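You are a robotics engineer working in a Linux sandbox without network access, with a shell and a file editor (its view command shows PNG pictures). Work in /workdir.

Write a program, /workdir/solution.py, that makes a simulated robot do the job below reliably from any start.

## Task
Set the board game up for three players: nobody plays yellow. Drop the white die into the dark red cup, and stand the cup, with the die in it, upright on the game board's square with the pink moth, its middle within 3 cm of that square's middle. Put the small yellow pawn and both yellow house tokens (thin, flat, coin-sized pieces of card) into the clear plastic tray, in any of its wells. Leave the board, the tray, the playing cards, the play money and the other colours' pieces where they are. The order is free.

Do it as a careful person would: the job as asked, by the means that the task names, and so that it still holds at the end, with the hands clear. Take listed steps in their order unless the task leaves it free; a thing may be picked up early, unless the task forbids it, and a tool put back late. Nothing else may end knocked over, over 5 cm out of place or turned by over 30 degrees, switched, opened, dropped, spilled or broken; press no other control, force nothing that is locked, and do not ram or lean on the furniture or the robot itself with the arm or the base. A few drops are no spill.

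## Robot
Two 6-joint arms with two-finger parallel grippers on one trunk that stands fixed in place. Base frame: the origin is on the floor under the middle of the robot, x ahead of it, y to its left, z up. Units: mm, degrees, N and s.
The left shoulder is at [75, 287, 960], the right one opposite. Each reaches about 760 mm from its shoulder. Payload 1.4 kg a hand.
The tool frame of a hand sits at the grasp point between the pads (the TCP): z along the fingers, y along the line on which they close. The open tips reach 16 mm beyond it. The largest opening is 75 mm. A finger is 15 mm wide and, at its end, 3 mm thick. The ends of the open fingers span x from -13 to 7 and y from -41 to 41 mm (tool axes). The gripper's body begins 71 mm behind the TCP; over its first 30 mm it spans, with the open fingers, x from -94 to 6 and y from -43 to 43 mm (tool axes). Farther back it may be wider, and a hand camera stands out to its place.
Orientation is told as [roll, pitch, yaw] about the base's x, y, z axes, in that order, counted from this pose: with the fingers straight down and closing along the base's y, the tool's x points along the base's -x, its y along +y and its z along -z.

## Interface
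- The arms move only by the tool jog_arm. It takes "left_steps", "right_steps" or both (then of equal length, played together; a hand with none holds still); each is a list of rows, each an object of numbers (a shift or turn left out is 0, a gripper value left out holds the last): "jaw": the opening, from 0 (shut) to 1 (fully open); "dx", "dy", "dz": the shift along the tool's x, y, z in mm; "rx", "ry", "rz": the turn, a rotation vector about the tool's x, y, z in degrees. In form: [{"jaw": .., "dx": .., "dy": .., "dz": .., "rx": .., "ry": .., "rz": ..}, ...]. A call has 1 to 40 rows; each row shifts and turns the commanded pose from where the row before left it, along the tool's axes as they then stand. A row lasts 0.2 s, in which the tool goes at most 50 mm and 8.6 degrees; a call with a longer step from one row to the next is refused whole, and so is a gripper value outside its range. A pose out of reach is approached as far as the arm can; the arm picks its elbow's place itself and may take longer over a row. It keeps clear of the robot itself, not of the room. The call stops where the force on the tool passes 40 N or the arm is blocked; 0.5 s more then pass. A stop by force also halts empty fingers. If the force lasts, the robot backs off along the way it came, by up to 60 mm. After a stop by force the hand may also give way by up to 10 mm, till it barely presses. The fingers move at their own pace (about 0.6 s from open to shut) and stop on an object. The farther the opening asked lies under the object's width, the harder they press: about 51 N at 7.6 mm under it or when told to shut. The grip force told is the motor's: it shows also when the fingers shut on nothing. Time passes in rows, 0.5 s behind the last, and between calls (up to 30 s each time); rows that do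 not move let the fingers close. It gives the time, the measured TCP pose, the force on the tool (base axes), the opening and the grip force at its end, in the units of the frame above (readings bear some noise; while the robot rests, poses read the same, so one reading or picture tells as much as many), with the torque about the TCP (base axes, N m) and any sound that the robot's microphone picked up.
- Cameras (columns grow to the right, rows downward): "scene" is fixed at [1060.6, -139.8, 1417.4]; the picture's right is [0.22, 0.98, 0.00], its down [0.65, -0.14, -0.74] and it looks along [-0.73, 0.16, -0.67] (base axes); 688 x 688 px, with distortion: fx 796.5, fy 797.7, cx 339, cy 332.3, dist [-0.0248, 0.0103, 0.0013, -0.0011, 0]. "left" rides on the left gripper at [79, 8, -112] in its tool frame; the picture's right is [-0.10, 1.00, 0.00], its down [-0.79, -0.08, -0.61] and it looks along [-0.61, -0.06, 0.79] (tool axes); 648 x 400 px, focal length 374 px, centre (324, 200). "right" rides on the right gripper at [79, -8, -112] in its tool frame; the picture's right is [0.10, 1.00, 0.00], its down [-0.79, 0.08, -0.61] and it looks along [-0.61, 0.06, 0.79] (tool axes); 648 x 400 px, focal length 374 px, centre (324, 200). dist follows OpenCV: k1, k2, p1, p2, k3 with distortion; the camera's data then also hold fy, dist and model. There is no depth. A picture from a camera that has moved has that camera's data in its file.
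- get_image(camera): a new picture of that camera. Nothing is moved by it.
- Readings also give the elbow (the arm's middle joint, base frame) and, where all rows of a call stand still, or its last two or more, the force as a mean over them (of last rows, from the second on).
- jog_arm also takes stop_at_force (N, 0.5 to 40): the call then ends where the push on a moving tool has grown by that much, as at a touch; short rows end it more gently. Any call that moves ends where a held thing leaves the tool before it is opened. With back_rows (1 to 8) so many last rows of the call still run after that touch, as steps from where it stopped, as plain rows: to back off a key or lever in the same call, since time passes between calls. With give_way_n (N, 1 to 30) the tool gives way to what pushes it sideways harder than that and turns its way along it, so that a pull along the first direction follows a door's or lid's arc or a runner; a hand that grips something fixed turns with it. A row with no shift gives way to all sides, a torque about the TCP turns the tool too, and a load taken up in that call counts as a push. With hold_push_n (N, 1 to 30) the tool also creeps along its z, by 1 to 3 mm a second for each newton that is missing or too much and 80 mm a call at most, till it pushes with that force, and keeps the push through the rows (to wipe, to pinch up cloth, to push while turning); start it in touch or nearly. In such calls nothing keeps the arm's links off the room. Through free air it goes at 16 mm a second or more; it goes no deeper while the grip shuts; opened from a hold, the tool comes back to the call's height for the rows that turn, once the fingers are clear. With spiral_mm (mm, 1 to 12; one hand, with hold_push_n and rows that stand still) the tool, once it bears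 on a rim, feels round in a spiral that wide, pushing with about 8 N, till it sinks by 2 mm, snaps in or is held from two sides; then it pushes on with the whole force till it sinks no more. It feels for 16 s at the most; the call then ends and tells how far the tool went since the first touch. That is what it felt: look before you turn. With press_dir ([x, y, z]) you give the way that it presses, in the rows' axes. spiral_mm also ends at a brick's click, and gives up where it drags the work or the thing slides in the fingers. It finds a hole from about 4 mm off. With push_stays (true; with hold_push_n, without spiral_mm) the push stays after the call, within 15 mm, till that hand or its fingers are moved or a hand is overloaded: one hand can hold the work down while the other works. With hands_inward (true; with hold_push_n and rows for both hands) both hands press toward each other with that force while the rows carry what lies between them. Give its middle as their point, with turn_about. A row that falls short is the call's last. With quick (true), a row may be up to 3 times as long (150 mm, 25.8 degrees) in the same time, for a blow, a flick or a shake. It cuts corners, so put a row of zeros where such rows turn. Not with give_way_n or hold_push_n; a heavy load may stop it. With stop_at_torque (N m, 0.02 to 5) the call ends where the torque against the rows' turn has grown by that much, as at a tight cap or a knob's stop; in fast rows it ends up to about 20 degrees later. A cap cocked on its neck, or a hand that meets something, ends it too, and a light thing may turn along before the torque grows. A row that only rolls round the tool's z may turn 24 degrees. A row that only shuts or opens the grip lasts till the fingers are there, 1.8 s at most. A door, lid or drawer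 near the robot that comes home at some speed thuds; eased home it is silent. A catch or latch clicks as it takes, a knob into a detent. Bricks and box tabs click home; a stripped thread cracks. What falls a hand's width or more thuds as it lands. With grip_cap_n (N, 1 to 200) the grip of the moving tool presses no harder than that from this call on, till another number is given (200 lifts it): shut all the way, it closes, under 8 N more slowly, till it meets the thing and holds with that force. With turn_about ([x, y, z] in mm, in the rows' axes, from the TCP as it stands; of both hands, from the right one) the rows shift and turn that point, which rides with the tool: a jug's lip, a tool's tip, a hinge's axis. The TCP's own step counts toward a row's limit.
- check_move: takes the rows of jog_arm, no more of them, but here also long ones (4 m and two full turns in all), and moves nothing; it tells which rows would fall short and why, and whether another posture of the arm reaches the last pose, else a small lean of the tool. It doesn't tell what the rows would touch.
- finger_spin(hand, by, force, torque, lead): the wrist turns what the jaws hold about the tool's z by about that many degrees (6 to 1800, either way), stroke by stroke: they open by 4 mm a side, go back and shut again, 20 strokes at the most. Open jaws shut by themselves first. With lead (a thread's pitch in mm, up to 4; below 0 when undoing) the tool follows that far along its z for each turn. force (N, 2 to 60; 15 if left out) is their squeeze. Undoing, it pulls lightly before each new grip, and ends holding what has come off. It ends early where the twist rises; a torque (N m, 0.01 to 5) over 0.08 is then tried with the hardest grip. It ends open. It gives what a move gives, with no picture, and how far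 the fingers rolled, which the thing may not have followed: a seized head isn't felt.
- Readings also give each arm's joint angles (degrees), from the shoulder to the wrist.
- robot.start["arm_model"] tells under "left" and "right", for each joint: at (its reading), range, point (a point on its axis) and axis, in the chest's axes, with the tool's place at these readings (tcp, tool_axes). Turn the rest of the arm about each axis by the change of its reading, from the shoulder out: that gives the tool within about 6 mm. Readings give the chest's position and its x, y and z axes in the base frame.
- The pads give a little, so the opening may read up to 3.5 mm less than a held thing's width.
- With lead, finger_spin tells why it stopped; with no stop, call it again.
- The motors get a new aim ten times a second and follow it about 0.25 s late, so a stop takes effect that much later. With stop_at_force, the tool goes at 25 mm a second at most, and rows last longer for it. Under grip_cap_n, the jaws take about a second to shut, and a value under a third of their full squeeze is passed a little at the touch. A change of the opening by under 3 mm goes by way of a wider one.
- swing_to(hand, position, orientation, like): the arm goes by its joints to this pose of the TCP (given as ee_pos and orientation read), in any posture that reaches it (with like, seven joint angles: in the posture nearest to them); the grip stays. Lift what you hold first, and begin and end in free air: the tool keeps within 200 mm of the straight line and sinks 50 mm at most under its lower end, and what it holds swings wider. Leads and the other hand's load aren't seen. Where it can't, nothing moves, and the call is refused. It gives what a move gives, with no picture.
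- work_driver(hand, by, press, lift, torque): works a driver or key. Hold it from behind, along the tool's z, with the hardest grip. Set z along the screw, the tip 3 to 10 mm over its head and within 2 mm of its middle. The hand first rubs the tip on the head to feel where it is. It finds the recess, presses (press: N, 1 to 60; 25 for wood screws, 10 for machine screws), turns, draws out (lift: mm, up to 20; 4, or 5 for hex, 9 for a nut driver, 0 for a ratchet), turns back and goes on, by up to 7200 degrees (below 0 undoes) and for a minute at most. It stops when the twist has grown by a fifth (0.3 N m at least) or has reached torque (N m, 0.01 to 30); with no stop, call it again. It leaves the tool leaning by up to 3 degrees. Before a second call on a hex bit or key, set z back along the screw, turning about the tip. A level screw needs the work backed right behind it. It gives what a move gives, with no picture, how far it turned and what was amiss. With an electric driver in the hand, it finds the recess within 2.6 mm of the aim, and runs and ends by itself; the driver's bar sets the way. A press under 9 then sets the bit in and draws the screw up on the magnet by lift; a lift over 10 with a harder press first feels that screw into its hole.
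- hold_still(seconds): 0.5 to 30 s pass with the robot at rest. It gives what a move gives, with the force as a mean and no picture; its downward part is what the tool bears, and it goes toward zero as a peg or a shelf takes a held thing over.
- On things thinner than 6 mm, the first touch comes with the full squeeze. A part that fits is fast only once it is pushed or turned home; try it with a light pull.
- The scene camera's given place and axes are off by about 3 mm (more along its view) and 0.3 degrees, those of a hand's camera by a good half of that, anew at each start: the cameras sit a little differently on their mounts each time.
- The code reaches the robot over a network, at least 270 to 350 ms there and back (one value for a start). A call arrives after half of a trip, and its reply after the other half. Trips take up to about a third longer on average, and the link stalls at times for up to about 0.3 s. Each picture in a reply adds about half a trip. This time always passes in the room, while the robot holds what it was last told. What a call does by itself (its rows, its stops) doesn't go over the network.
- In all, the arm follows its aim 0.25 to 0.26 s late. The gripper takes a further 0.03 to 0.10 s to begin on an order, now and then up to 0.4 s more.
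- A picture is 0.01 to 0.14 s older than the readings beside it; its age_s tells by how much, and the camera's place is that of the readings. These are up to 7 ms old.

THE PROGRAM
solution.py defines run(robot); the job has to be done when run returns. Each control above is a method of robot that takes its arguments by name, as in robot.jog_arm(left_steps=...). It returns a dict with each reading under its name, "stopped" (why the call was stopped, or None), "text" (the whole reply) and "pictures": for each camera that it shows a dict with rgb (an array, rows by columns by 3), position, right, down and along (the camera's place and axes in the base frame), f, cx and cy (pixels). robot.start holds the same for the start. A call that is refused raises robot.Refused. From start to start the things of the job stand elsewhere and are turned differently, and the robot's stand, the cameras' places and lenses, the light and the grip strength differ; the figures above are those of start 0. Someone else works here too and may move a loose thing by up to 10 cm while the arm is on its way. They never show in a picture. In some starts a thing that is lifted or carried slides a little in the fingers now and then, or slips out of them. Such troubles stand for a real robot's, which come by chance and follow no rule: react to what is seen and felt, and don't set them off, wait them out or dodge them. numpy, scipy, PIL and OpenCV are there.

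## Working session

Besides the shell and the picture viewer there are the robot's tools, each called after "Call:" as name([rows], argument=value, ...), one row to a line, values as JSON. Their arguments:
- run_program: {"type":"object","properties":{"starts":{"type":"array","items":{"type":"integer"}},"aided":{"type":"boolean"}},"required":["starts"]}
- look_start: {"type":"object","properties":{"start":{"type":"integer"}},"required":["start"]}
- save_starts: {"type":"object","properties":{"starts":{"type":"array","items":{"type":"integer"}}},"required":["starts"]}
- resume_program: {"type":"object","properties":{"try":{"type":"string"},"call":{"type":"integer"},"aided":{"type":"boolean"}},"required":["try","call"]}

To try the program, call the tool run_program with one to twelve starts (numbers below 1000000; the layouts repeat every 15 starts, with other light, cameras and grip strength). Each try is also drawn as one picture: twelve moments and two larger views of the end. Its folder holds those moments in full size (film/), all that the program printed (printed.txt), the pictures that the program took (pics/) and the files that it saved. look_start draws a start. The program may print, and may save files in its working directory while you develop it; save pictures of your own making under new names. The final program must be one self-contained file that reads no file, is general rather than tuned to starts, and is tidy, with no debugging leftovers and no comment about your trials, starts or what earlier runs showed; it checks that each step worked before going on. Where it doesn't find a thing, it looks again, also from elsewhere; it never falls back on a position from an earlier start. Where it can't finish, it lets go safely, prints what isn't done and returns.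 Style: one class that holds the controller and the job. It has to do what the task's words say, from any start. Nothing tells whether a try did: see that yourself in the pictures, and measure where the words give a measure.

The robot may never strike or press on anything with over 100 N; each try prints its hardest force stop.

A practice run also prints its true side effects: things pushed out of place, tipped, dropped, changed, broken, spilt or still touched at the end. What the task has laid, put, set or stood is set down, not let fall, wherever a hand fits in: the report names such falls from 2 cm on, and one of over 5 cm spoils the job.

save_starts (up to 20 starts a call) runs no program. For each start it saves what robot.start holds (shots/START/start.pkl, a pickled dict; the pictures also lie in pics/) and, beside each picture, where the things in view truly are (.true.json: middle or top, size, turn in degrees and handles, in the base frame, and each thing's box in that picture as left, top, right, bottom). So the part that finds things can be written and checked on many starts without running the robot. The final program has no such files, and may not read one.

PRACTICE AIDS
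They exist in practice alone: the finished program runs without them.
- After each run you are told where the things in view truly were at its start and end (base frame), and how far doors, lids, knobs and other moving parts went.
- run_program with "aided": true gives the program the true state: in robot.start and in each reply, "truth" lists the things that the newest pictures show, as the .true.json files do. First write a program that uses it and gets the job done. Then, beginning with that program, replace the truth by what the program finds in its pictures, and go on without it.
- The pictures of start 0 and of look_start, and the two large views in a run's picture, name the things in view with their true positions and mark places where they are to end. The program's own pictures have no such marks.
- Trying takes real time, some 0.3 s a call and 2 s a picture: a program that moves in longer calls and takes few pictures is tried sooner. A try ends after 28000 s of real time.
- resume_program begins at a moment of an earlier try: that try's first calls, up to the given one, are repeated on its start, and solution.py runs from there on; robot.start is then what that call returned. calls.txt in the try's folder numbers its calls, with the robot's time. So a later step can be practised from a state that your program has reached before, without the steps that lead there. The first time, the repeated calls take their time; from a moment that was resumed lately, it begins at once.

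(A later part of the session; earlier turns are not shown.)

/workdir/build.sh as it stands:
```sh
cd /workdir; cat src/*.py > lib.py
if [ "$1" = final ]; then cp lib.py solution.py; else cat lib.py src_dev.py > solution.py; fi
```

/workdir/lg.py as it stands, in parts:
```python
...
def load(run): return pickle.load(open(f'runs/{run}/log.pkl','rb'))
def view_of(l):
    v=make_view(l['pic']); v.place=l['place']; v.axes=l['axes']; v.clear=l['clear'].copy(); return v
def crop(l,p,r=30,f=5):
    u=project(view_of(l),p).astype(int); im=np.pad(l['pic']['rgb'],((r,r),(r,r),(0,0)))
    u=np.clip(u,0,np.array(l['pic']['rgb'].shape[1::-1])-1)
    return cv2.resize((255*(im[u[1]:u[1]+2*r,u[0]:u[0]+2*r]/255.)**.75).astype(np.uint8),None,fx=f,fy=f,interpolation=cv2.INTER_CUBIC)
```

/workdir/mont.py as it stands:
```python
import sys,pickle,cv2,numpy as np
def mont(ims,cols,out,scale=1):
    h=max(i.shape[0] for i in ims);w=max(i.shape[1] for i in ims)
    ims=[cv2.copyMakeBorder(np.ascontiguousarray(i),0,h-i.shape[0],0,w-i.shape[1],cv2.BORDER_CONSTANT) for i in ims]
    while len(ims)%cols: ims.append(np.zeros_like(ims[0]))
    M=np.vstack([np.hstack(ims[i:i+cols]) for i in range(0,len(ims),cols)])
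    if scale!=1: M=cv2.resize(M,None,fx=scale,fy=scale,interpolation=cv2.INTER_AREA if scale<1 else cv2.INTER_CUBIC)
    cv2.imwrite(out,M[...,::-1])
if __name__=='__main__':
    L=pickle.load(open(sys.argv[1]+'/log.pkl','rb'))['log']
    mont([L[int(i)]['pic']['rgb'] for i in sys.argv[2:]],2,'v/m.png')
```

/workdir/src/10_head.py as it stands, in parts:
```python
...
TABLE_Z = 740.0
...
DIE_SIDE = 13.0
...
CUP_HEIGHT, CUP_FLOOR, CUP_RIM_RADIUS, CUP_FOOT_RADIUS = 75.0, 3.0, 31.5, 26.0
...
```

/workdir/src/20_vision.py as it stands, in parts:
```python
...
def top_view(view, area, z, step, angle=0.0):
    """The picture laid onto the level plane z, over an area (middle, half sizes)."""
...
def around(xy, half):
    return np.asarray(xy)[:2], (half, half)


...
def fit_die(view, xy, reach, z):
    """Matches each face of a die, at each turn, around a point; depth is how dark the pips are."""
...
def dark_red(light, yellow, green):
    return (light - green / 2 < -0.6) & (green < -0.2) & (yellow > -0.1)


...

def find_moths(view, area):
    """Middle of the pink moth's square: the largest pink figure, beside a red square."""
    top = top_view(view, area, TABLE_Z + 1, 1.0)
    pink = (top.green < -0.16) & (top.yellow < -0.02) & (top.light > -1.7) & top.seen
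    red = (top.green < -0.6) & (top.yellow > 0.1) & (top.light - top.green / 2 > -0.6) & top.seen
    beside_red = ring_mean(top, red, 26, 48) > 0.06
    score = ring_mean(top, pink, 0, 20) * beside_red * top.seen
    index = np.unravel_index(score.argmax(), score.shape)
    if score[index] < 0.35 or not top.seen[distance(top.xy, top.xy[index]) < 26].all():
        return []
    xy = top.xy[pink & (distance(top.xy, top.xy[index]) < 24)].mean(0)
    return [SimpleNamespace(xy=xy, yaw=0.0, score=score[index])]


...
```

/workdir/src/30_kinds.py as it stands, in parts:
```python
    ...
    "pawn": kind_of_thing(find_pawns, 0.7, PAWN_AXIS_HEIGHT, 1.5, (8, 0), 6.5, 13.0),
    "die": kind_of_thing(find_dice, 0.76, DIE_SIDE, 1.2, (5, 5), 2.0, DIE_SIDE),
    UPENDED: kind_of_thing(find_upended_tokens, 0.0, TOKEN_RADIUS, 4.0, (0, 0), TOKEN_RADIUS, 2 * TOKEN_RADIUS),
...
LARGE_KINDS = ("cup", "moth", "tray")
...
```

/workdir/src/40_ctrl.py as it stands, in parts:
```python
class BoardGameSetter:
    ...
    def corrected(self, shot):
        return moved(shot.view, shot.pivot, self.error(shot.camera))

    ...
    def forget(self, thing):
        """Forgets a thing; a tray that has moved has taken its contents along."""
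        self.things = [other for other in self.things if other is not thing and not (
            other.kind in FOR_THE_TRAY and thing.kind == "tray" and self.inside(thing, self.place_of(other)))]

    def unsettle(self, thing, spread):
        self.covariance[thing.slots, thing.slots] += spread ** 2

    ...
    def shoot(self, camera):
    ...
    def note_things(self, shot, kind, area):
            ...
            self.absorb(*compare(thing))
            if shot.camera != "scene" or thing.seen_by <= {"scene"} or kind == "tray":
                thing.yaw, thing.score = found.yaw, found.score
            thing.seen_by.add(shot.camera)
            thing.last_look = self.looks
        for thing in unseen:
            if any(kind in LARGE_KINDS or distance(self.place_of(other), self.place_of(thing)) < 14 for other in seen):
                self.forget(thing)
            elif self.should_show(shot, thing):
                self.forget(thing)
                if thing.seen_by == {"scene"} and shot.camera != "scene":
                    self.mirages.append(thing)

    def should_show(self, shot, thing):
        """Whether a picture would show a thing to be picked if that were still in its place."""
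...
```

```bash
cd /workdir && sed -n 330,660p src/40_ctrl.py; cat src_dev.py; cat t4.py; cat lg.py; cat vw.py
```

```text
        return self.read_pose(hand)[2] - self.command[hand][2]

    def lower(self, hand, pose, over):
        """The last stretch down, slowly; tells whether the hand got there."""
        self.steer(hand, raised(pose, over), stride=6)
        for _ in range(4):
            self.steer(hand, pose, stride=5)
            if self.true_pose(hand)[2] < pose[2] + 3 or self.lag(hand) > 14:
                break
        return self.true_pose(hand)[2] < pose[2] + 7

    def touch_down(self, hand):
        """Sinks in small steps until the hand no longer follows."""
        for _ in range(5):
            height = self.read_pose(hand)[2]
            self.jog(hand, [raised(self.command[hand], -5)], stride=5)
            if height - self.read_pose(hand)[2] < 2.2 and self.lag(hand) > 10:
                return

    def park(self, hand):
        pose = PARK[hand]
        self.reading = self.robot.swing_to(hand=hand, position=pose[:3].tolist(), orientation=pose[3:].tolist())
        self.command[hand] = pose

    def withdraw(self):
        """Takes the busy hand up and back to its parking place."""
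        if self.busy:
            with suppress(Setback):
                self.rise(self.busy, TRAVEL_Z)
                self.jog(self.busy, [PARK[self.busy]], stride=45, rest=0)
            self.park(self.busy)
            self.busy = None

    # ------------------------------------------------------------ planning

    def ranked(self, hands, poses, costs, opening, ignore=None):
        """Yields hand and pose for the poses that are in reach and clear of things, the best first."""
        poses, costs = np.array(poses), np.array(costs, float)
        options = []
        for hand in hands:
            effort = strain(hand, poses)
            reached = np.flatnonzero(effort < 1)
            if not len(reached):
                continue
            gap = self.clearance(in_base(poses[reached], hand_points(opening)), ignore)
            cost = costs[reached] + 2 * np.maximum(12 - gap, 0) + 80 * np.maximum(effort[reached] - 0.88, 0) \
                + 0.04 * np.abs(poses[reached, 5] - self.command[hand][5]) + 4 * (hand != self.busy)
            options += [(cost[i], hand, poses[reached[i]]) for i in np.flatnonzero(gap > 1)]
        for _, hand, pose in sorted(options, key=lambda option: option[0]):
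            yield hand, pose

    def best(self, *choices):
        for option in self.ranked(*choices):
            return option
        raise Setback("no clear pose is in reach")

    def plan_grasp(self, thing, plan_release):
        """The best grasp from which the same hand can go on to let the thing go."""
        grip = GRIPS[thing.kind]
        poses, costs = [], []
        for angle, along, cost in grip.holds:
            xy, yaw = self.place_of(thing) + along * heading(thing.yaw), wrapped(thing.yaw + angle)
            for pitch in (0, -6, -12, -18, -24, -32):
                if thing.kind == "cup":
                    pose = pose_with(HELD_RIM, at_height(xy, TABLE_Z + CUP_HEIGHT), (0, pitch, yaw))
                else:
                    aim = (min(-pitch / 5, 4.5), 0, TIP) if thing.kind == "token" else (-1, 0, TIP - 5)
                    pose = touching_pose(aim, xy, (0, pitch, yaw))
                tips = in_base(pose, [(0, side * grip.opening / 2, TIP) for side in (-1, 1)])
                overhang = max(self.border_x("edge", xy[1]) + 8 - tips[:, 0].min(), 0)
                poses.append(pose)
                costs.append(cost + 0.6 * abs(pitch - grip.pitch) + overhang * (3 if thing.kind == "token" else 0.3))
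        dead_ends = set()
        for hand, pose in self.ranked(HANDS, poses, costs, grip.opening, thing):
            if (hand, pose[4]) not in dead_ends:
                with suppress(Setback):
                    plan_release(hand, pose)
                    return hand, pose
                dead_ends.add((hand, pose[4]))
        raise Setback(f"no hand can take the {thing.kind} to its place")

    def plan_in_cup(self, hand, _grasp):
        """The fingers' wedge stands upright in the cup's mouth."""
        mouth = at_height(self.place_of(self.known("cup")), TABLE_Z + CUP_HEIGHT)
        leans = [(0, pitch, yaw) for pitch in (-18, -24, -30) for yaw in range(-120, 121, 15)]
        poses = [pose_with((-8, 0, -6), mouth, lean) for lean in leans]
        return self.best([hand], poses, [-lean[1] for lean in leans], DIE_SIDE, self.known("cup"))[1]

    def plan_on_moth(self, hand, grasp):
        """The cup keeps the pitch that it was taken with, and so stays upright."""
        foot = at_height(self.place_of(self.known("moth")), TABLE_Z + 1)
        cup_foot = HELD_RIM + tool_axes(grasp).T @ (0, 0, -CUP_HEIGHT)
        poses = [pose_with(cup_foot, foot, (0, grasp[4], yaw)) for yaw in range(-120, 121, 15)]
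        cup = next(iter(self.every("cup")), None)
        return self.best([hand], poses, np.zeros(len(poses)), FULL_OPENING, cup)[1]

    def plan_in_tray(self, hand, _grasp):
        """A free spot on a well's floor, rather over the grey table, where yellow things show."""
        tray = self.known("tray")
        spots = np.array([np.add(middle, (x, y)) for middle, half in WELLS
                          for x in np.arange(20 - half[0], half[0] - 19, 10.5)
                          for y in np.arange(20 - half[1], half[1] - 19, 12.5)])
        spots = self.place_of(tray) + spots @ plane_turn(tray.yaw).T
        room = self.clearance(at_height(spots, TABLE_Z)[:, None])
        on_stripe = spots[:, 0] > self.border_x("stripe", spots[:, 1]) - 20
        spot_costs = 1.5 * np.maximum(30 - room, 0) + 15 * on_stripe
        poses, costs = [], []
        for pitch in (0, -10, -20, -30):
            for yaw in range(-90, 91, 30):
                on_floor = raised(touching_pose((0, 0, TIP), (0, 0), (0, pitch, yaw)), TRAY_FLOOR)
                poses += list(on_floor + np.pad(spots, ((0, 0), (0, 4))))
                costs += list(spot_costs - 0.3 * pitch)
        return self.best([hand], poses, costs, 30)[1]

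    # ------------------------------------------------------------ picking and placing

    def close_in(self, thing, plan_release):
        """Brings a hand to just above a thing, looking again at each stage of the way."""
        for _ in range(4):
            hand, pose = self.plan_grasp(thing, plan_release)
            for close in (False, True):
                grip = GRIPS[thing.kind]
                self.travel(hand, raised(pose, grip.over + 16) if close else lookout(pose), grip.opening)
                self.look(hand)
                thing, aimed = self.known(thing.kind, self.place_of(thing)), pose
                new_hand, pose = self.plan_grasp(thing, plan_release)
                if new_hand != hand or thing.last_look != self.looks or distance(pose, aimed) > 40:
                    break
            else:
                if distance(pose, aimed) < 12 and np.abs(pose - aimed)[3:].max() < 16:
                    return hand, pose, thing
        raise Setback(f"the {thing.kind} does not show from close by")

    def holding(self):
        least, most = GRIPS[self.load.kind].widths
        return least < self.opening(self.load.hand) < most

    def pick(self, kind, plan_release):
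        hand, pose, thing = self.close_in(self.known(kind), plan_release)
        grip = GRIPS[thing.kind]
        if kind == "token":
            pose = pose + [0, 0, 0, self.roll_trim[hand], 0, 0]
        self.unsettle(thing, 10)
        if not self.lower(hand, pose, grip.over):
            raise Setback(f"the fingers did not get down beside the {kind}")
        if kind != "cup":
            self.touch_down(hand)
        self.grip(hand, 0, grip_cap_n=grip.force)
        self.load = SimpleNamespace(kind=kind, is_token=kind == "token", hand=hand, grasp=pose,
                                    taken_at=self.true_pose(hand))
        self.forget(thing)
        self.go(hand, raised(self.load.taken_at, 15 + SAG), stride=8)
        self.check_load()
        if self.load.is_token and self.opening(hand) < 16:
            self.check_token_left(self.place_of(thing))

    def check_token_left(self, xy):
        """A token held by its faces does not show in the opening, so the hand looks at the table.

        One that was missed has been pushed toward the finger that stood too high.
        """
        hand, pose = self.load.hand, self.load.grasp
        self.go(hand, raised(pose, 45), stride=10)
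        self.look(hand)
        for token in self.every("token"):
            push = (self.place_of(token) - xy) @ tool_axes(pose)[:2, 1]
            if token.last_look == self.looks and distance(self.place_of(token), xy) < 22:
                if abs(push) > 3:
                    self.roll_trim[hand] = np.clip(self.roll_trim[hand] - 1.3 * np.sign(push), -4, 4)
                self.load = None
                raise Setback("the fingers missed the token")

    def carry(self, pose, least_lift):
        """Takes the load to above a pose, as low as the things on the way allow."""
        hand, start = self.load.hand, self.true_pose(self.load.hand)
        points = hand_points(self.opening(hand) + 10)
        if self.load.kind == "cup":
            grasp = self.load.grasp
            outline = cup_outline(in_base(grasp, HELD_RIM)[0, :2])
            points = np.vstack([points, (outline - grasp[:3]) @ tool_axes(grasp)])
        for z in np.arange(pose[2] + least_lift, TRAVEL_Z + 40, 6):
            way = at_least(np.linspace(start, pose, 20), z)
            if self.clearance(in_base(way, points)).min() > 15:
                break
        self.rise(hand, z)
        self.go(hand, way[-1], stride=20)
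        self.check_load()

    def check_load(self):
        if not self.holding():
            raise Setback(f"the {self.load.kind} is not in the fingers")

    def release(self):
        """Opens just enough to let go, and draws the fingers straight up."""
        load, self.load = self.load, None
        if load.is_token and self.opening(load.hand) < 16:
            # Let go at a lean, a token held by its faces does not stay on its edge.
            self.steer(load.hand, self.true_pose(load.hand) + [0, 0, 2, 20, 0, 0], stride=10)
        self.grip(load.hand, FULL_OPENING if load.kind == "cup" else self.opening(load.hand) + 10)
        self.go(load.hand, raised(self.true_pose(load.hand), GRIPS[load.kind].over + 30), stride=8)

    def let_go_safely(self):
        """Puts what a hand still holds back where it was taken."""
        if self.load:
            with suppress(Setback, self.robot.Refused):
                if self.holding():
                    self.carry(self.load.taken_at, 20)
                    self.lower(self.load.hand, self.load.taken_at, 10)
            with suppress(Setback, self.robot.Refused):
                self.release()

    def bring(self, plan_release, kind, least_lift, cameras):
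        """Carries the load over its target, and on if that turns out to have moved."""
        for _ in range(4):
            aimed = plan_release(self.load.hand, self.load.grasp)
            place = self.place_of(self.known(kind))
            self.carry(aimed, least_lift)
            for camera in cameras:
                self.look(camera, [kind])
                if self.known(kind).last_look == self.looks:
                    break
            shift = self.place_of(self.known(kind)) - place
            if np.linalg.norm(shift) < 8:
                return aimed + np.r_[shift, 0, 0, 0, 0]
        raise Setback(f"the {kind} does not stay in one place")

    # ------------------------------------------------------------ the job

    def drop_die(self):
        self.search("cup")
        self.search("die")
        if self.loose("die"):
            self.pick("die", self.plan_in_cup)
            hand = self.load.hand
            pose = self.bring(self.plan_in_cup, "cup", 42, [hand, "scene"])
            if self.known("cup").last_look != self.looks or not self.lower(hand, pose, 30):
                raise Setback("the fingers did not find the cup's mouth")
            self.check_load()
            self.release()
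            self.unsettle(self.known("cup"), 5)
        self.die_in_cup = self.peek_into_cup()
        if not self.die_in_cup:
            raise Setback("the die does not show in the cup")

    def peek_into_cup(self):
        """Looks down into the cup, from a second side too if the die does not show."""
        xy = self.place_of(self.known("cup"))
        sight = np.add(CAMERA, 250 * turn([0, -18, 0])[:, 2])
        leans = [(0, pitch, yaw) for pitch in (8, 4, 0) for yaw in range(-120, 121, 15)]
        poses = [pose_with(sight, at_height(xy, TABLE_Z), lean) for lean in leans]
        yaws = []
        for hand, pose in self.ranked(HANDS, poses, [-lean[1] for lean in leans], FULL_OPENING):
            if len(yaws) < 2 and all(abs(pose[5] - yaw) >= 60 for yaw in yaws):
                yaws.append(pose[5])
                self.travel(hand, pose, FULL_OPENING)
                die = fit_die(self.corrected(self.shoot(hand)), xy, 20, TABLE_Z + CUP_FLOOR + DIE_SIDE)
                print('  PEEK',die)
                if die.score > 0.6:
                    return True
        return False

    def stand_cup(self):
        self.search("moth")
        self.search("cup")
        self.pick("cup", self.plan_on_moth)
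        pose = self.bring(self.plan_on_moth, "moth", 18, ["scene"])
        self.lower(self.load.hand, raised(pose, self.load.taken_at[2] - self.load.grasp[2]), 8)
        self.touch_down(self.load.hand)
        self.check_load()
        self.release()

    def stow(self, kind):
        self.search("tray")
        self.search(kind)
        if self.all_stowed(kind):
            return
        self.pick(kind, self.plan_in_tray)
        hand = self.load.hand
        pose = self.bring(self.plan_in_tray, "tray", 40, ["scene"])
        if not self.lower(hand, pose, 14):
            raise Setback("the fingers did not get down to the tray's floor")
        self.check_load()
        self.release()
        self.look(hand)

    def cup_is_on_moth(self):
        return any(distance(self.place_of(cup), self.place_of(moth)) < 18
                   for cup in self.every("cup") for moth in self.every("moth"))

    def open_steps(self):
        """What is not yet done, and the step that does it."""
        steps = [("the die is not in the cup", self.die_in_cup, self.drop_die),
                 ("the cup is not on the moth square", self.cup_is_on_moth(), self.stand_cup),
                 ("a yellow token is not in the tray", self.all_stowed("token"), partial(self.stow, "token")),
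                 ("the yellow pawn is not in the tray", self.all_stowed("pawn"), partial(self.stow, "pawn"))]
        return {lack: step for lack, done, step in steps if not done}

    def set_up(self):
        """Works through the open steps; one that fails three times makes way for the others."""
        for hand in HANDS:
            self.park(hand)
        tries = Counter()
        while True:
            self.withdraw()
            self.look("scene")
            steps = self.open_steps()
            lack = min(steps, key=lambda lack: tries[lack] // 3, default=None)
            if lack is None or tries[lack] >= 9:
                break
            tries[lack] += 1
            try:
                steps[lack]()
            except (Setback, self.robot.Refused) as trouble:
                print(f"Setback: {trouble}.")
                self.let_go_safely()
        print("Not done: " + "; ".join(steps) + "." if steps else "The game is set up for three players.")


def run(robot):
    BoardGameSetter(robot).set_up()


# ======== dev hooks
import pickle, time
np.set_printoptions(precision=1,suppress=True,linewidth=220)
_NAMES=dict(token='yellow house token',pawn='yellow pawn',die='die',cup='dice cup',moth='pink moth square',tray='clear game tray')
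class Dbg(BoardGameSetter):
    n=0; log=[]; truth={}
    def shoot(s,camera):
        g=s.robot.get_image(camera=camera); s.n+=1
        s.tr=g.get('truth')
        class R:
            def get_image(_,camera): return g
        real=s.robot; s.robot=R()
        try: shot=BoardGameSetter.shoot(s,camera)
        finally: s.robot=real
        v=s.corrected(shot)
        s.log.append(dict(cam=camera,pic=g['pictures'][camera],place=v.place,axes=v.axes,clear=v.clear.copy(),truth=s.tr,things=[(t.kind,s.place_of(t)) for t in s.things]))
        print(f'[{s.n} {camera} t={s.reading["clock"]}]', '' if camera=='scene' else s.true_pose(camera).round(0))
        return shot
    def look(s,camera,kinds=None):
        t0=time.process_time(); BoardGameSetter.look(s,camera,kinds); out=[]
        for t in s.things:
            if t.last_look==s.looks:
                e=''
                T=[q for q in (s.tr['things'] if isinstance(s.tr,dict) else s.tr or []) if q['name']==_NAMES.get(t.kind,'yellow house token')]
                if T:
                    q=min(T,key=lambda q:distance(q.get('centre',q.get('top')),s.place_of(t))); e=f" e{s.place_of(t)-q.get('centre',q.get('top'))[:2]}"
                out.append(f"{t.kind}{s.place_of(t).round(0)}{'' if t.kind in('token','cup','moth') else round(t.yaw)} s{t.score:.2f}{e}")
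        print('    ',' | '.join(out),'  unseen:',[t.kind for t in s.things if t.last_look!=s.looks],f'{time.process_time()-t0:.1f}s')
    def touch_down(s,hand):
        z=s.true_pose(hand); BoardGameSetter.touch_down(s,hand); print('  touch',(s.true_pose(hand)-z),'lag',round(s.lag(hand),1))
    def lower(s,hand,pose,over):
        r=BoardGameSetter.lower(s,hand,pose,over); print('  lower',hand,pose,'miss',s.true_pose(hand)-pose,'lag',s.read_pose(hand)-s.command[hand],r); return r
    def grip(s,hand,opening,**o):
        w=s.opening(hand); BoardGameSetter.grip(s,hand,opening,**o); print('  grip',hand,w,'->',s.opening(hand),s.reading[hand+'_grasp_force'])
    def carry(s,pose,lift):
        h=s.load.hand; w=s.opening(h); BoardGameSetter.carry(s,pose,lift); print('  carried',s.load.kind,s.true_pose(h),'w',w,s.opening(h))
    def pick(s,kind,plan):
        print('== pick',kind); return BoardGameSetter.pick(s,kind,plan)
    def peek_into_cup(s):
        r=BoardGameSetter.peek_into_cup(s); print('  peek',r); return r
def run(robot):
    import contextlib
    s=Dbg(robot); out=open('dev.txt','w')
    try:
        with contextlib.redirect_stdout(out): s.set_up()
    finally:
        out.close(); pickle.dump(s.log,open('log.pkl','wb'))
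        print(''.join(l for l in open('dev.txt') if l.startswith(('Setback','Not done','The game'))))
# finders on logged pictures against truth: prints hits, misses, false finds
import sys,time
from lg import *
import lib
NAMES=dict(token='yellow house token',pawn='yellow pawn',die='die',cup='dice cup',moth='pink moth square',tray='clear game tray')
kinds=sys.argv[1].split(',')
for run in sys.argv[2:]:
    L=load(run)
    for kind in kinds:
        out=[]
        for i,l in enumerate(L):
            v=view_of(l); T=l['truth']['things'] if isinstance(l['truth'],dict) else l['truth']
            if T is None: continue
            m=[t for t in (L[0]['truth']['things'] if isinstance(L[0]['truth'],dict) else L[0]['truth']) if t['name']==NAMES['moth']][0]['top']
            v.stripe_x=m[0]+84.5
            if l['cam']=='scene' and kind not in LARGE_KINDS: hide(v,at_height(np.array(m[:2])+BOARD_CORNERS,TABLE_Z))
            area=WORK_AREA if l['cam']=='scene' else around(v.place+v.axes[:,2]*130,220)
            P=[t for t in T if t['name']==NAMES[kind]]; F=[f for f in KINDS[kind].find(v,area) if f.xy[0]>m[0]-185]; s=''
            for t in P:
                c=np.array(t.get('centre',t.get('top'))); f=[f for f in F if distance(f.xy,c)<20]
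                vis=top_view(v,around(c,14),c[2],2.).seen.all()
                per=dict(pawn=360,die=90,tray=360).get(kind)
                if f: s+=f" {f[0].score:.2f}"+(f"/{wrapped(f[0].yaw-t['yaw'],per):.0f}" if per else ''); F=[g for g in F if g is not f[0]]
                elif vis and c[2]<760+25*(kind=='cup'): s+=' MISS'
            s+=''.join(f' FALSE{f.xy.round()}{f.score:.2f}' for f in F)
            if s: out.append(f"{i+1}{l['cam'][0]}:{s}")
        print(run,kind,' |'.join(out))
import pickle,numpy as np,cv2
from lib import *
from mont import mont
np.set_printoptions(precision=2,suppress=True,linewidth=220)
def load(run): return pickle.load(open(f'runs/{run}/log.pkl','rb'))
def view_of(l):
    v=make_view(l['pic']); v.place=l['place']; v.axes=l['axes']; v.clear=l['clear'].copy(); return v
def crop(l,p,r=30,f=5):
    u=project(view_of(l),p).astype(int); im=np.pad(l['pic']['rgb'],((r,r),(r,r),(0,0)))
    u=np.clip(u,0,np.array(l['pic']['rgb'].shape[1::-1])-1)
    return cv2.resize((255*(im[u[1]:u[1]+2*r,u[0]:u[0]+2*r]/255.)**.75).astype(np.uint8),None,fx=f,fy=f,interpolation=cv2.INTER_CUBIC)
import sys,pickle,cv2,numpy as np
from mont import mont
L=pickle.load(open(f'runs/{sys.argv[1]}/log.pkl','rb'))
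ims=[]
for a in sys.argv[2:]:
    im=L[int(a)-1]['pic']['rgb'].copy()
    if im.shape[0]>400: im=im[250:650,20:668].copy()
    im=(255*(im/255.)**.75).astype(np.uint8)
    cv2.putText(im,a,(5,25),0,.8,(255,255,0),2); ims.append(im)
mont(ims,3 if len(ims)>4 else 2,'v/m.png',0.8 if len(ims)>4 else 1)
```

```bash
cd /workdir && cat > t5.py <<'E'
from lg import *
L=load('007_start0'); l=L[7]
T=l['truth']['things'] if isinstance(l['truth'],dict) else l['truth']
for t in T:
    if t['name'] in('die','dice cup'): print(t)
c=[t for t in T if t['name']=='dice cup'][0]
p=np.array(c.get('centre',c.get('top')))
v=view_of(l); print(v.place)
im=crop(l,np.r_[p[:2],760],r=90,f=4)
top=top_view(v,around(p,40),756,0.25)
g=np.clip(200+100*top.light,0,255).astype(np.uint8)
mont([im,cv2.resize(np.dstack([g]*3),(720,720))],2,'v/m.png',1)
E
python t5.py
```

```text
{'name': 'die', 'centre': [426.0, -135.0, 750.0], 'size': [13.0, 13.0, 13.0], 'yaw': -149.0, 'tilt': 0, 'foot_top_z': [744.0, 757.0]}
{'name': 'dice cup', 'centre': [424.0, -136.0, 778.0], 'size': [64.0, 62.0, 75.0], 'yaw': 129.0, 'tilt': 0, 'foot_top_z': [740.0, 815.0]}
[ 444.09 -177.65  989.08]
```

View /workdir/v/m.png

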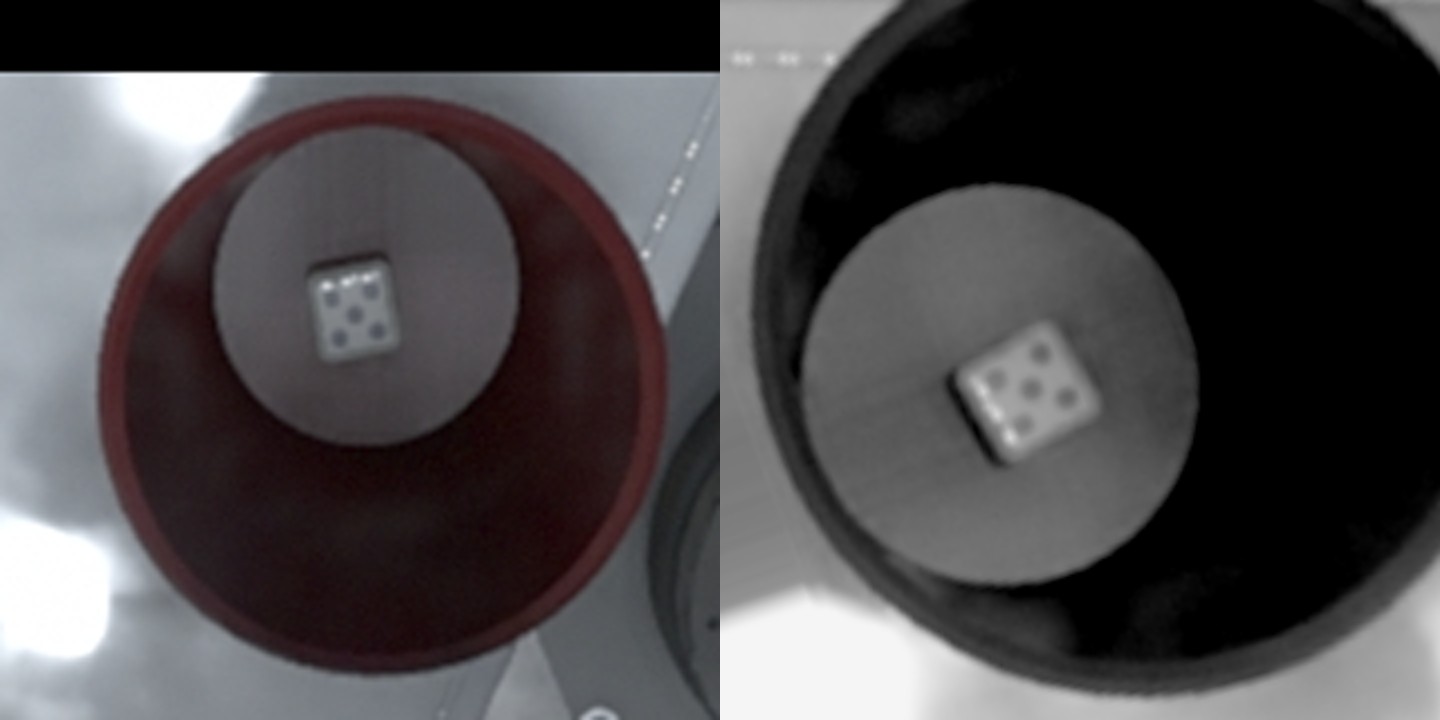

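```bash
cd /workdir && python - <<'E'
import re
p='src/20_vision.py'; s=open(p).read()
s=s.replace('''def find_moths(view, area):''','''def shows_die_in_cup(view, xy):
    """Whether the cup's red walls enclose a small patch that is paler than the cup's floor."""
    top = top_view(view, around(xy, 75), TABLE_Z + CUP_FLOOR + DIE_SIDE, 0.7)
    red = ndimage.binary_closing(dark_red(top.light, top.yellow, top.green) & top.seen, np.ones((3, 3)))
    enclosed = ndimage.binary_fill_holes(red | ~top.seen & ndimage.maximum_filter(red, 31)) & top.seen & ~red
    disc = cv2.getStructuringElement(cv2.MORPH_ELLIPSE, (29, 29))
    pale = ndimage.binary_closing(cv2.morphologyEx(top.light, cv2.MORPH_TOPHAT, disc) > 0.3, np.ones((5, 5)))
    return ndimage.binary_erosion(enclosed & pale, np.ones((9, 9))).any()


def find_moths(view, area):''')
open(p,'w').write(s)
p='src/40_ctrl.py'; s=open(p).read()
s=s.replace('''                die = fit_die(self.corrected(self.shoot(hand)), xy, 20, TABLE_Z + CUP_FLOOR + DIE_SIDE)
                print('  PEEK',die)
                if die.score > 0.6:
''','''                if shows_die_in_cup(self.corrected(self.shoot(hand)), xy):
''')
s=s.replace('''                dead_ends.add((hand, pose[4]))
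        raise''','''                dead_ends.add((hand, pose[4]))
        self.dismiss(thing)
        raise''')
s=s.replace('''            elif self.should_show(shot, thing):
                self.forget(thing)
                if thing.seen_by == {"scene"} and shot.camera != "scene":
                    self.mirages.append(thing)
''','''            elif self.should_show(shot, thing):
                (self.forget if shot.camera == "scene" else self.dismiss)(thing)
''')
s=s.replace('''    def unsettle(self, thing, spread):''','''    def dismiss(self, thing):
        """Forgets a thing; if it is small and no hand has seen it, the scene camera is not believed again."""
        self.forget(thing)
        if thing.seen_by == {"scene"} and thing.kind not in LARGE_KINDS:
            self.mirages.append(thing)

    def unsettle(self, thing, spread):''')
open(p,'w').write(s)
p='src/30_kinds.py'; s=open(p).read()
s=s.replace('find_dice, 0.76','find_dice, 0.78')
open(p,'w').write(s)
E
sh build.sh; cat > t5.py <<'E'
from lg import *
L=load('007_start0')
for i,l in enumerate(L[:12]):
    T=l['truth']['things'] if isinstance(l['truth'],dict) else l['truth']
    c=[t for t in T if t['name']=='dice cup']
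    if c: print(i+1,l['cam'],shows_die_in_cup(view_of(l),np.array(c[0]['centre'][:2])))
E
python t5.py
```

```text
1 scene False
2 right False
3 right False
4 scene False
5 right False
6 right False
7 right False
8 right True
9 left False
10 scene False
11 right False
12 right False
```

Call:
run_program(starts=[0,2,3], aided=true)

```text
start 0: the program ran to its end; ended at 339 s after 153 calls; force stops 0; side effects: yellow house token was let fall 4 cm into its place; picture: runs/009_start0/film.png
truly, at the start (base frame, mm): die middle [458.0, -23.0, 746.0], turned -150.0 degrees; dice cup middle [424.0, -136.0, 778.0], turned 129.0 degrees; pink moth square top [545.0, -219.0, 741.0], turned -90.0 degrees; yellow pawn middle [425.0, 53.0, 745.0], turned -90.0 degrees; clear game tray middle [594.0, 152.0, 753.0], turned 90.0 degrees; yellow house token middle [427.0, 121.0, 740.0], turned -105.0 degrees; yellow house token middle [408.0, 164.0, 740.0], turned 20.0 degrees; yellow-backed golden moth card middle [450.0, -247.0, 744.0]; yellow-backed silver whale card middle [453.0, -247.0, 746.0]; yellow-backed night moth card middle [449.0, -247.0, 743.0]; yellow-backed white egret card middle [453.0, -247.0, 745.0]; yellow-backed sand crab card middle [447.0, -249.0, 742.0]; yellow-backed purple crab card middle [443.0, -249.0, 740.0]; yellow-backed red crane card middle [452.0, -248.0, 745.0]; yellow-backed turtle card middle [445.0, -251.0, 741.0]; yellow-backed speckled hen card middle [451.0, -250.0, 744.0]
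truly, at the end (base frame, mm): dice cup middle [546.0, -222.0, 778.0], turned 130.0 degrees; pink moth square top [545.0, -219.0, 741.0], turned -90.0 degrees; yellow pawn middle [522.0, 143.0, 749.0], turned -169.0 degrees; clear game tray middle [598.0, 155.0, 753.0], turned 89.0 degrees; yellow house token middle [523.0, 195.0, 744.0], turned -107.0 degrees; yellow house token middle [481.0, 147.0, 744.0], turned 14.0 degrees; yellow-backed purple crab card middle [443.0, -249.0, 740.0]; yellow-backed turtle card middle [445.0, -251.0, 741.0]; yellow-backed sand crab card middle [447.0, -249.0, 742.0]; yellow-backed golden moth card middle [450.0, -247.0, 744.0]; yellow-backed night moth card middle [449.0, -247.0, 743.0]; yellow-backed speckled hen card middle [451.0, -250.0, 744.0]; yellow-backed silver whale card middle [453.0, -247.0, 746.0]; yellow-backed red crane card middle [452.0, -248.0, 745.0]; blue-backed golden carp card middle [454.0, -352.0, 746.0]; blue-backed pink moth card middle [449.0, -347.0, 740.0]
The game is set up for three players.

start 2: the program ran to its end; ended at 357 s after 155 calls; force stops 0; side effects: none; picture: runs/009_start2/film.png
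truly, at the start (base frame, mm): die middle [371.0, 4.0, 746.0], turned -86.0 degrees; dice cup middle [363.0, -83.0, 778.0], turned 0.0 degrees; pink moth square top [495.0, -219.0, 741.0], turned -90.0 degrees; yellow pawn middle [375.0, 53.0, 745.0], turned -90.0 degrees; clear game tray middle [543.0, 106.0, 753.0], turned 159.0 degrees; yellow house token middle [375.0, 177.0, 740.0], turned -112.0 degrees; yellow house token middle [378.0, 275.0, 740.0], turned -34.0 degrees; yellow-backed silver whale card middle [403.0, -247.0, 746.0]; yellow-backed golden moth card middle [400.0, -247.0, 744.0]; yellow-backed night moth card middle [399.0, -247.0, 743.0]; yellow-backed red crane card middle [402.0, -248.0, 745.0]; yellow-backed sand crab card middle [397.0, -249.0, 742.0]; yellow-backed purple crab card middle [393.0, -249.0, 740.0]; yellow-backed turtle card middle [395.0, -251.0, 741.0]; yellow-backed speckled hen card middle [401.0, -250.0, 744.0]; yellow-backed starfish card middle [406.0, -253.0, 742.0]
truly, at the end (base frame, mm): dice cup middle [492.0, -215.0, 778.0], turned 7.0 degrees; pink moth square top [495.0, -219.0, 741.0], turned -90.0 degrees; yellow pawn middle [522.0, 84.0, 749.0], turned -5.0 degrees; clear game tray middle [543.0, 106.0, 753.0], turned 159.0 degrees; yellow house token middle [496.0, 98.0, 744.0], turned -135.0 degrees; yellow house token middle [483.0, 47.0, 744.0], turned -75.0 degrees; yellow-backed turtle card middle [395.0, -251.0, 741.0]; yellow-backed purple crab card middle [393.0, -249.0, 740.0]; yellow-backed sand crab card middle [397.0, -249.0, 742.0]; yellow-backed golden moth card middle [400.0, -247.0, 744.0]; yellow-backed silver whale card middle [403.0, -247.0, 746.0]; blue-backed golden carp card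 middle [404.0, -352.0, 746.0]; yellow-backed red crane card middle [402.0, -248.0, 745.0]; yellow-backed night moth card middle [399.0, -247.0, 743.0]; yellow-backed speckled hen card middle [401.0, -250.0, 744.0]; yellow-backed white egret card middle [403.0, -247.0, 745.0]
Setback: no hand can take the die to its place.
Setback: no hand can take the die to its place.
Setback: no hand can take the die to its place.
The game is set up for three players.

start 3: the program ran to its end; ended at 265 s after 119 calls; force stops 0; side effects: none; picture: runs/009_start3/film.png
truly, at the start (base frame, mm): die middle [383.0, -22.0, 746.0], turned 19.0 degrees; dice cup middle [365.0, -142.0, 778.0], turned 155.0 degrees; pink moth square top [495.0, -219.0, 741.0], turned -90.0 degrees; yellow pawn middle [375.0, 53.0, 745.0], turned -90.0 degrees; clear game tray middle [562.0, 87.0, 753.0], turned -1.0 degrees; yellow house token middle [406.0, 180.0, 740.0], turned -148.0 degrees; yellow house token middle [400.0, 359.0, 740.0], turned -128.0 degrees; yellow-backed silver whale card middle [403.0, -247.0, 746.0]; yellow-backed golden moth card middle [400.0, -247.0, 744.0]; yellow-backed night moth card middle [399.0, -247.0, 743.0]; yellow-backed red crane card middle [402.0, -248.0, 745.0]; yellow-backed sand crab card middle [397.0, -249.0, 742.0]; yellow-backed purple crab card middle [393.0, -249.0, 740.0]; yellow-backed turtle card middle [395.0, -251.0, 741.0]; yellow-backed speckled hen card middle [401.0, -250.0, 744.0]; yellow-backed starfish card middle [406.0, -253.0, 742.0]
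truly, at the end (base frame, mm): dice cup middle [492.0, -214.0, 778.0], turned 154.0 degrees; pink moth square top [495.0, -219.0, 741.0], turned -90.0 degrees; yellow pawn middle [554.0, 135.0, 749.0], turned -14.0 degrees; clear game tray middle [561.0, 89.0, 753.0], turned -1.0 degrees; yellow house token middle [526.0, 164.0, 744.0], turned -136.0 degrees; yellow house token middle [524.0, 113.0, 744.0], turned -135.0 degrees; yellow-backed turtle card middle [395.0, -251.0, 741.0]; yellow-backed purple crab card middle [393.0, -249.0, 740.0]; yellow-backed sand crab card middle [397.0, -249.0, 742.0]; yellow-backed golden moth card middle [400.0, -247.0, 744.0]; yellow-backed silver whale card middle [403.0, -247.0, 746.0]; yellow-backed night moth card middle [399.0, -247.0, 743.0]; yellow-backed red crane card middle [402.0, -248.0, 745.0]; blue-backed golden carp card middle [404.0, -352.0, 746.0]; yellow-backed speckled hen card middle [401.0, -250.0, 744.0]; blue-backed pink moth card middle [399.0, -347.0, 740.0]
The game is set up for three players.
```

```bash
cd /workdir && cut -c1-260 runs/009_start0/dev.txt; cat runs/009_start0/printed.txt | head
```

```text
[1 scene t=2.7] 
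     cup[ 427. -136.] s0.84 e[2.8 0. ] | moth[ 546. -220.] s0.53 e[ 1.3 -0.9] | tray[600. 148.]91 s0.81 e[ 6.2 -4. ] | token[433. 117.] s0.68 e[ 5.8 -4. ] | token[414. 159.] s0.65 e[ 6.4 -4.6] | pawn[430.  51.]89 s0.79 e[ 5.2 -2.3] | die[462. -25.]30 s0.81 e[ 
== pick die
[2 right t=11.9] [409. -58. 885.   0. -18.  30.]
     token[428. 116.] s0.77 e[ 1.1 -4.5] | token[410. 159.] s0.75 e[ 1.6 -5.2] | pawn[425.  50.]89 s0.87 e[ 0.4 -2.9] | die[457. -26.]30 s0.86 e[-0.6 -3.2]   unseen: ['cup', 'moth', 'tray'] 1.7s
[3 right t=17.4] [456. -26. 797.   0. -19.  30.]
     token[428. 117.] s0.95 e[ 0.7 -3.7] | pawn[425.  51.]88 s0.91 e[ 0.1 -2. ] | die[457. -26.]30 s0.85 e[-1.2 -2.6]   unseen: ['cup', 'moth', 'tray', 'token'] 1.7s
  lower right [453.1 -27.8 757.1   0.  -18.   30. ] miss [-0.5 -0.4 -0.3 -0.1  0.1 -0.1] lag [ 1.3  2.4  7.1  0.2 -0.7  0.1] True
  touch [-0.2  0.2 -0.2  0.   0.   0. ] lag 11.9
  grip right 34.4 -> 12.7 15.2
  carried die [ 414.9 -139.2  845.2   -0.6  -17.4   30. ] w 12.7 12.7
[4 right t=34.4] [ 415. -139.  845.   -1.  -17.   30.]
     cup[ 425. -137.] s0.65 e[ 1.4 -1.1]   unseen: ['moth', 'tray', 'token', 'token', 'pawn'] 0.4s
  lower right [ 420.4 -140.   806.8    0.   -18.    30. ] miss [-1.2 -0.5 -2.6  0.1  0.4  0.1] lag [ 0.   0.1  2.6 -0.1 -0.3  0.1] True
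  grip right 12.7 -> 22.7 0.1
[5 right t=50.4] [ 422. -118.  868.   -0.    7.  105.]
  peek True
[6 scene t=56.2] 
     cup[ 422. -137.] s0.65 e[-1.7 -1.1] | moth[ 541. -221.] s0.54 e[-3.7 -2. ] | tray[597. 147.]90 s0.80 e[ 2.6 -4.7] | token[428. 117.] s0.95 e[ 0.5 -3.9] | token[409. 160.] s0.75 e[ 0.9 -4.3] | pawn[425.  51.]88 s0.91 e[-0.1 -2.2]   unseen: [] 5.6s
== pick cup
[7 right t=65.2] [ 373. -139.  882.    0.  -17.    0.]
     cup[ 423. -137.] s0.69 e[-0.7 -1.2] | pawn[425.  51.]88 s0.85 e[-0.2 -2.4]   unseen: ['moth', 'tray', 'token', 'token'] 2.1s
[8 right t=70.3] [ 421. -136.  857.    0.  -19.   -0.]
     cup[ 423. -137.] s0.64 e[-1.3 -1.4]   unseen: ['moth', 'tray', 'token', 'token', 'pawn'] 1.8s
  lower right [ 418.4 -137.4  798.9    0.   -18.     0. ] miss [-0.7  0.  -0.2 -0.1  0.2  0.2] lag [ 1.2  1.4  5.5  0.3 -0.4  0. ] True
  grip right 75.1 -> 60.4 19.2
  carried cup [ 535.5 -221.   819.7   -0.4  -18.6   -0.1] w 60.4 60.4
[9 scene t=85.3] 
     moth[ 541. -221.] s1.00 e[-4.3 -2.2]   unseen: ['tray', 'token', 'token', 'pawn'] 1.0s
  lower right [ 536.5 -221.2  798.     0.   -18.     0. ] miss [ 1.6 -0.5  2.5 -0.2 -0.1  0.1] lag [-0.8  0.1  4.9 -0.3 -0.1  0.1] True
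  touch [ 3.8  0.5 -3.8  0.2 -0.8 -0. ] lag 11.1
  grip right 60.4 -> 75.0 0.0
[10 scene t=102.0] 
     moth[ 541. -221.] s1.00 e[-4.4 -2.2] | tray[596. 147.]91 s0.80 e[ 2.  -4.5] | token[427. 117.] s0.95 e[-0.3 -3.8] | token[408. 160.] s0.75 e[ 0.2 -4.3] | pawn[425.  51.]88 s0.85 e[-0.5 -2.4] | cup[ 544. -225.] s0.92 e[-2.3 -2.9]   unseen: [] 5.3s
== pick token
[11 left t=111.4] [425. 135. 887.   0.  -0. -89.]
     token[425. 117.] s0.99 e[-2.1 -3.7] | token[406. 160.] s1.09 e[-2. -4.] | pawn[423.  50.]90 s0.89 e[-2.1 -3.4]   unseen: ['moth', 'tray', 'cup'] 1.9s
[12 left t=117.3] [428. 116. 792.   1.  -0. -90.]
     token[425. 117.] s1.28 e[-1.8 -4. ] | token[406. 160.] s1.34 e[-1.7 -4.3] | pawn[423.  49.]90 s0.91 e[-1.8 -3.9]   unseen: ['moth', 'tray', 'cup'] 2.0s
  lower left [425.2 117.  756.    0.    0.  -90. ] miss [-1.   0.6  0.6 -0.2 -0.  -0.1] lag [ 2.4 -1.2  6.4  0.7 -0.4  0.1] True
  touch [ 0.5 -0.2 -4.   0.1  0.   0. ] lag 12.4
  grip left 37.8 -> 19.3 12.1
  carried token [520.9 189.7 802.9   0.5  -0.1 -89.9] w 19.3 19.3
[13 scene t=135.2] 
     tray[595. 147.]90 s0.73 e[ 1.1 -4.9]   unseen: ['moth', 'token', 'pawn', 'cup'] 1.6s
  lower left [519.3 188.8 759.5   0.    0.  -90. ] miss [-1.1 -0.2  0.2 -0.4 -0.  -0. ] lag [ 1.5 -0.1  7.2  0.8 -0.1  0.1] True
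  grip left 19.3 -> 29.8 0.0
[14 left t=146.1] [513. 189. 793.  -2.   0. -90.]
     token[406. 160.] s1.08 e[-2.3 -3.9] | token[516. 185.] s1.26 e[-2.9 -3.7]   unseen: ['moth', 'tray', 'pawn', 'cup'] 2.2s
[15 scene t=155.0] 
     moth[ 540. -222.] s1.00 e[-4.7 -3.2] | tray[595. 148.]91 s0.79 e[ 0.7 -4.3] | token[406. 160.] s1.08 e[-2.3 -4. ] | pawn[423.  49.]90 s0.91 e[-2.3 -3.6] | cup[ 543. -226.] s0.92 e[-2.6 -4.1] | token[516. 185.] s1.26 e[-3. -4.]   unseen: [] 6.9s
== pick token
[16 left t=165.4] [390. 162. 887.   1.  -0.  -0.]
     token[406. 160.] s0.97 e[-1.9 -4. ] | pawn[423.  50.]91 s0.88 e[-1.9 -3.4] | token[516. 185.] s0.77 e[-3.1 -4.3]   unseen: ['moth', 'tray', 'cup'] 2.6s
[17 left t=172.5] [410. 158. 790.  -0.  -1.   0.]
     token[406. 160.] s1.28 e[-1.9 -4. ] | pawn[423.  50.]91 s0.92 e[-1.6 -3.2]   unseen: ['moth', 'tray', 'cup', 'token'] 2.4s
  lower left [406.1 160.  756.    0.    0.    0. ] miss [-2.   0.5 -1.5  0.2  0.3 -0. ] lag [-0.3 -0.8  3.4  0.1 -0.4  0.1] True
  touch [ 0.5 -0.2 -3.2 -0.  -0.1 -0. ] lag 10.2
  grip left 37.6 -> 19.7 11.8
  carried token [498.1 135.9 801.2   0.3 -19.7   0.2] w 19.7 0.0
[18 scene t=191.8] 
     tray[595. 148.]90 s0.76 e[ 0.6 -4.2]   unseen: ['moth', 'pawn', 'cup', 'token'] 1.8s
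  lower left [501.8 136.8 760.6   0.  -20.    0. ] miss [-0.1  0.5  0.6  0.2  0.1 -0. ] lag [ 0.4 -1.3  4.5 -0.  -0.4  0.1] True
  grip left 0.0 -> 10.0 0.1
[19 left t=203.9] [497. 141. 793.  21. -18.  -1.]
     token[517. 184.] s0.93 e[-4.3 -6.1]   unseen: ['moth', 'tray', 'pawn', 'cup'] 2.1s
[20 scene t=211.8] 
     moth[ 541. -222.] s1.00 e[-4.4 -3. ] | tray[595. 147.]90 s0.80 e[-0.8 -4.6] | pawn[423.  50.]91 s0.92 e[-1.6 -3.2] | cup[ 544. -226.] s0.92 e[-2.3 -4. ] | token[517. 185.] s0.93 e[-3.7 -5. ] | token[401. 162.] s0.64 e[-2.3 -5. ]   unseen: [] 6.6s
== pick token
[21 left t=221.6] [385. 161. 889.   1.  -0.  -0.]
     pawn[423.  50.]91 s0.87 e[-1.6 -3.5] | token[518. 185.] s0.69 e[-3.2 -4.7] | token[401. 162.] s0.97 e[-2.3 -5.1]   unseen: ['moth', 'tray', 'cup'] 2.1s
[22 left t=227.8] [403. 161. 792.  -0.  -1.  -0.]
     pawn[424.  50.]91 s0.92 e[-1.5 -3.4] | token[401. 162.] s1.28 e[-2.3 -5. ]   unseen: ['moth', 'tray', 'cup', 'token'] 1.9s
  lower left [400.7 162.  756.    0.    0.    0. ] miss [ 1.6 -1.   2.1 -0.1 -0.2  0.1] lag [ 0.9 -1.5  4.6  0.  -0.3 -0.1] True
  touch [ 0.1 -0.2 -7.  -0.   0.1  0. ] lag 12.6
  grip left 38.1 -> 19.9 9.0
  carried token [498.9 128.3 805.5   0.4 -19.9   0. ] w 19.5 0.0
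[23 scene t=248.3] 
     tray[595. 148.]90 s0.78 e[-0.6 -4.4]   unseen: ['moth', 'pawn', 'cup', 'token'] 1.8s
  lower left [502.4 127.6 760.6   0.  -20.    0. ] miss [ 1.5 -0.3  0.8 -0.  -0.4  0. ] lag [ 3.2 -2.2 10.1 -0.6 -1.1  0.3] True
  grip left 0.0 -> 10.4 0.0
[24 left t=260.9] [499. 132. 797.  21. -19.  -1.]
     token[519. 185.] s0.92 e[-4.5 -5.3] | token[477. 137.] s1.00 e[-3.9 -5.7]   unseen: ['moth', 'tray', 'pawn', 'cup'] 1.8s
[25 scene t=268.6] 
     moth[ 541. -222.] s1.00 e[-4.5 -3.3] | tray[596. 147.]90 s0.80 e[-3.1 -3.7] | pawn[423.  50.]91 s0.92 e[-1.5 -3.4] | cup[ 544. -226.] s0.92 e[-2.4 -4.2] | token[519. 185.] s0.92 e[-3.5 -4.6] | token[478. 138.] s1.00 e[-2.8 -4.8]   unseen: [] 6.2s
== pick pawn
[26 left t=278.6] [391.  48. 887.   1.  -7.   1.]
     pawn[423.  48.]91 s0.88 e[-1.9 -4.8] | token[520. 185.] s0.73 e[-3.4 -4.9] | token[478. 138.] s0.73 e[-2.5 -5. ]   unseen: ['moth', 'tray', 'cup'] 2.5s
[27 left t=285.4] [423.  44. 797.  -0.  -7.   1.]
     token[520. 185.] s0.82 e[-3.3 -5.1] | token[478. 138.] s0.87 e[-2.5 -5.2] | pawn[423. -13.]93 s0.92 e[-1.2 -7.3]   unseen: ['moth', 'tray', 'cup'] 2.4s
[28 left t=292.6] [391. -14. 886.  -0.  -6.   2.]
     token[520. 185.] s0.72 e[-3.2 -5.2] | token[478. 138.] s0.77 e[-2.7 -5.4] | pawn[422. -13.]92 s0.88 e[-2.3 -7. ]   unseen: ['moth', 'tray', 'cup'] 2.5s
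[29 left t=299.4] [421. -15. 798.  -1.  -7.   2.]
     token[478. 138.] s0.84 e[-2.7 -5.5] | pawn[422. -13.]92 s0.91 e[-2.1 -7.3]   unseen: ['moth', 'tray', 'cup', 'token'] 2.2s
  lower left [419.7 -13.3 756.5   0.   -6.    1.7] miss [ 0.9 -0.6  0.  -0.1 -0.2 -0.1] lag [ 2.1 -1.8  5.5 -0.4 -0.8  0.1] True
  touch [-0.3 -0.1 -1.3  0.   0.  -0. ] lag 14.2
  grip left 42.2 -> 25.6 12.9
  carried pawn [514.5 136.3 794.9   0.2 -18.9   0.5] w 25.6 25.6
[30 scene t=318.2] 
     tray[596. 146.]89 s0.74 e[-2.8 -4.6]   unseen: ['moth', 'cup', 'token', 'token'] 1.6s
  lower left [515.7 136.9 760.6   0.  -20.    0. ] miss [ 0.3  0.   0.8 -0.2 -0.2  0. ] lag [ 2.5 -0.3  6.5 -0.2 -0.9 -0.3] True
  grip left 25.6 -> 35.3 0.0
[31 left t=330.0] [511. 138. 798.   0. -19.  -0.]
     token[525. 191.] s1.00 e[ 2.5 -3.5] | token[483. 141.] s0.99 e[ 1.6 -5.6] | pawn[525. 137.]92 s0.86 e[ 3.2 -5.7]   unseen: ['moth', 'tray', 'cup'] 2.3s
[32 scene t=338.1] 
     moth[ 541. -223.] s1.00 e[-4.4 -4.2] | tray[597. 147.]89 s0.81 e[-1.5 -8.3] | cup[ 544. -227.] s0.92 e[-2.4 -5.2] | token[521. 191.] s1.00 e[-1.7 -4.2] | token[479. 141.] s0.99 e[-1.8 -5.6] | pawn[521. 138.]92 s0.86 e[-1.2 -5.3]   unseen: [] 6.2s
The game is set up for three players.
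The game is set up for three players.
```

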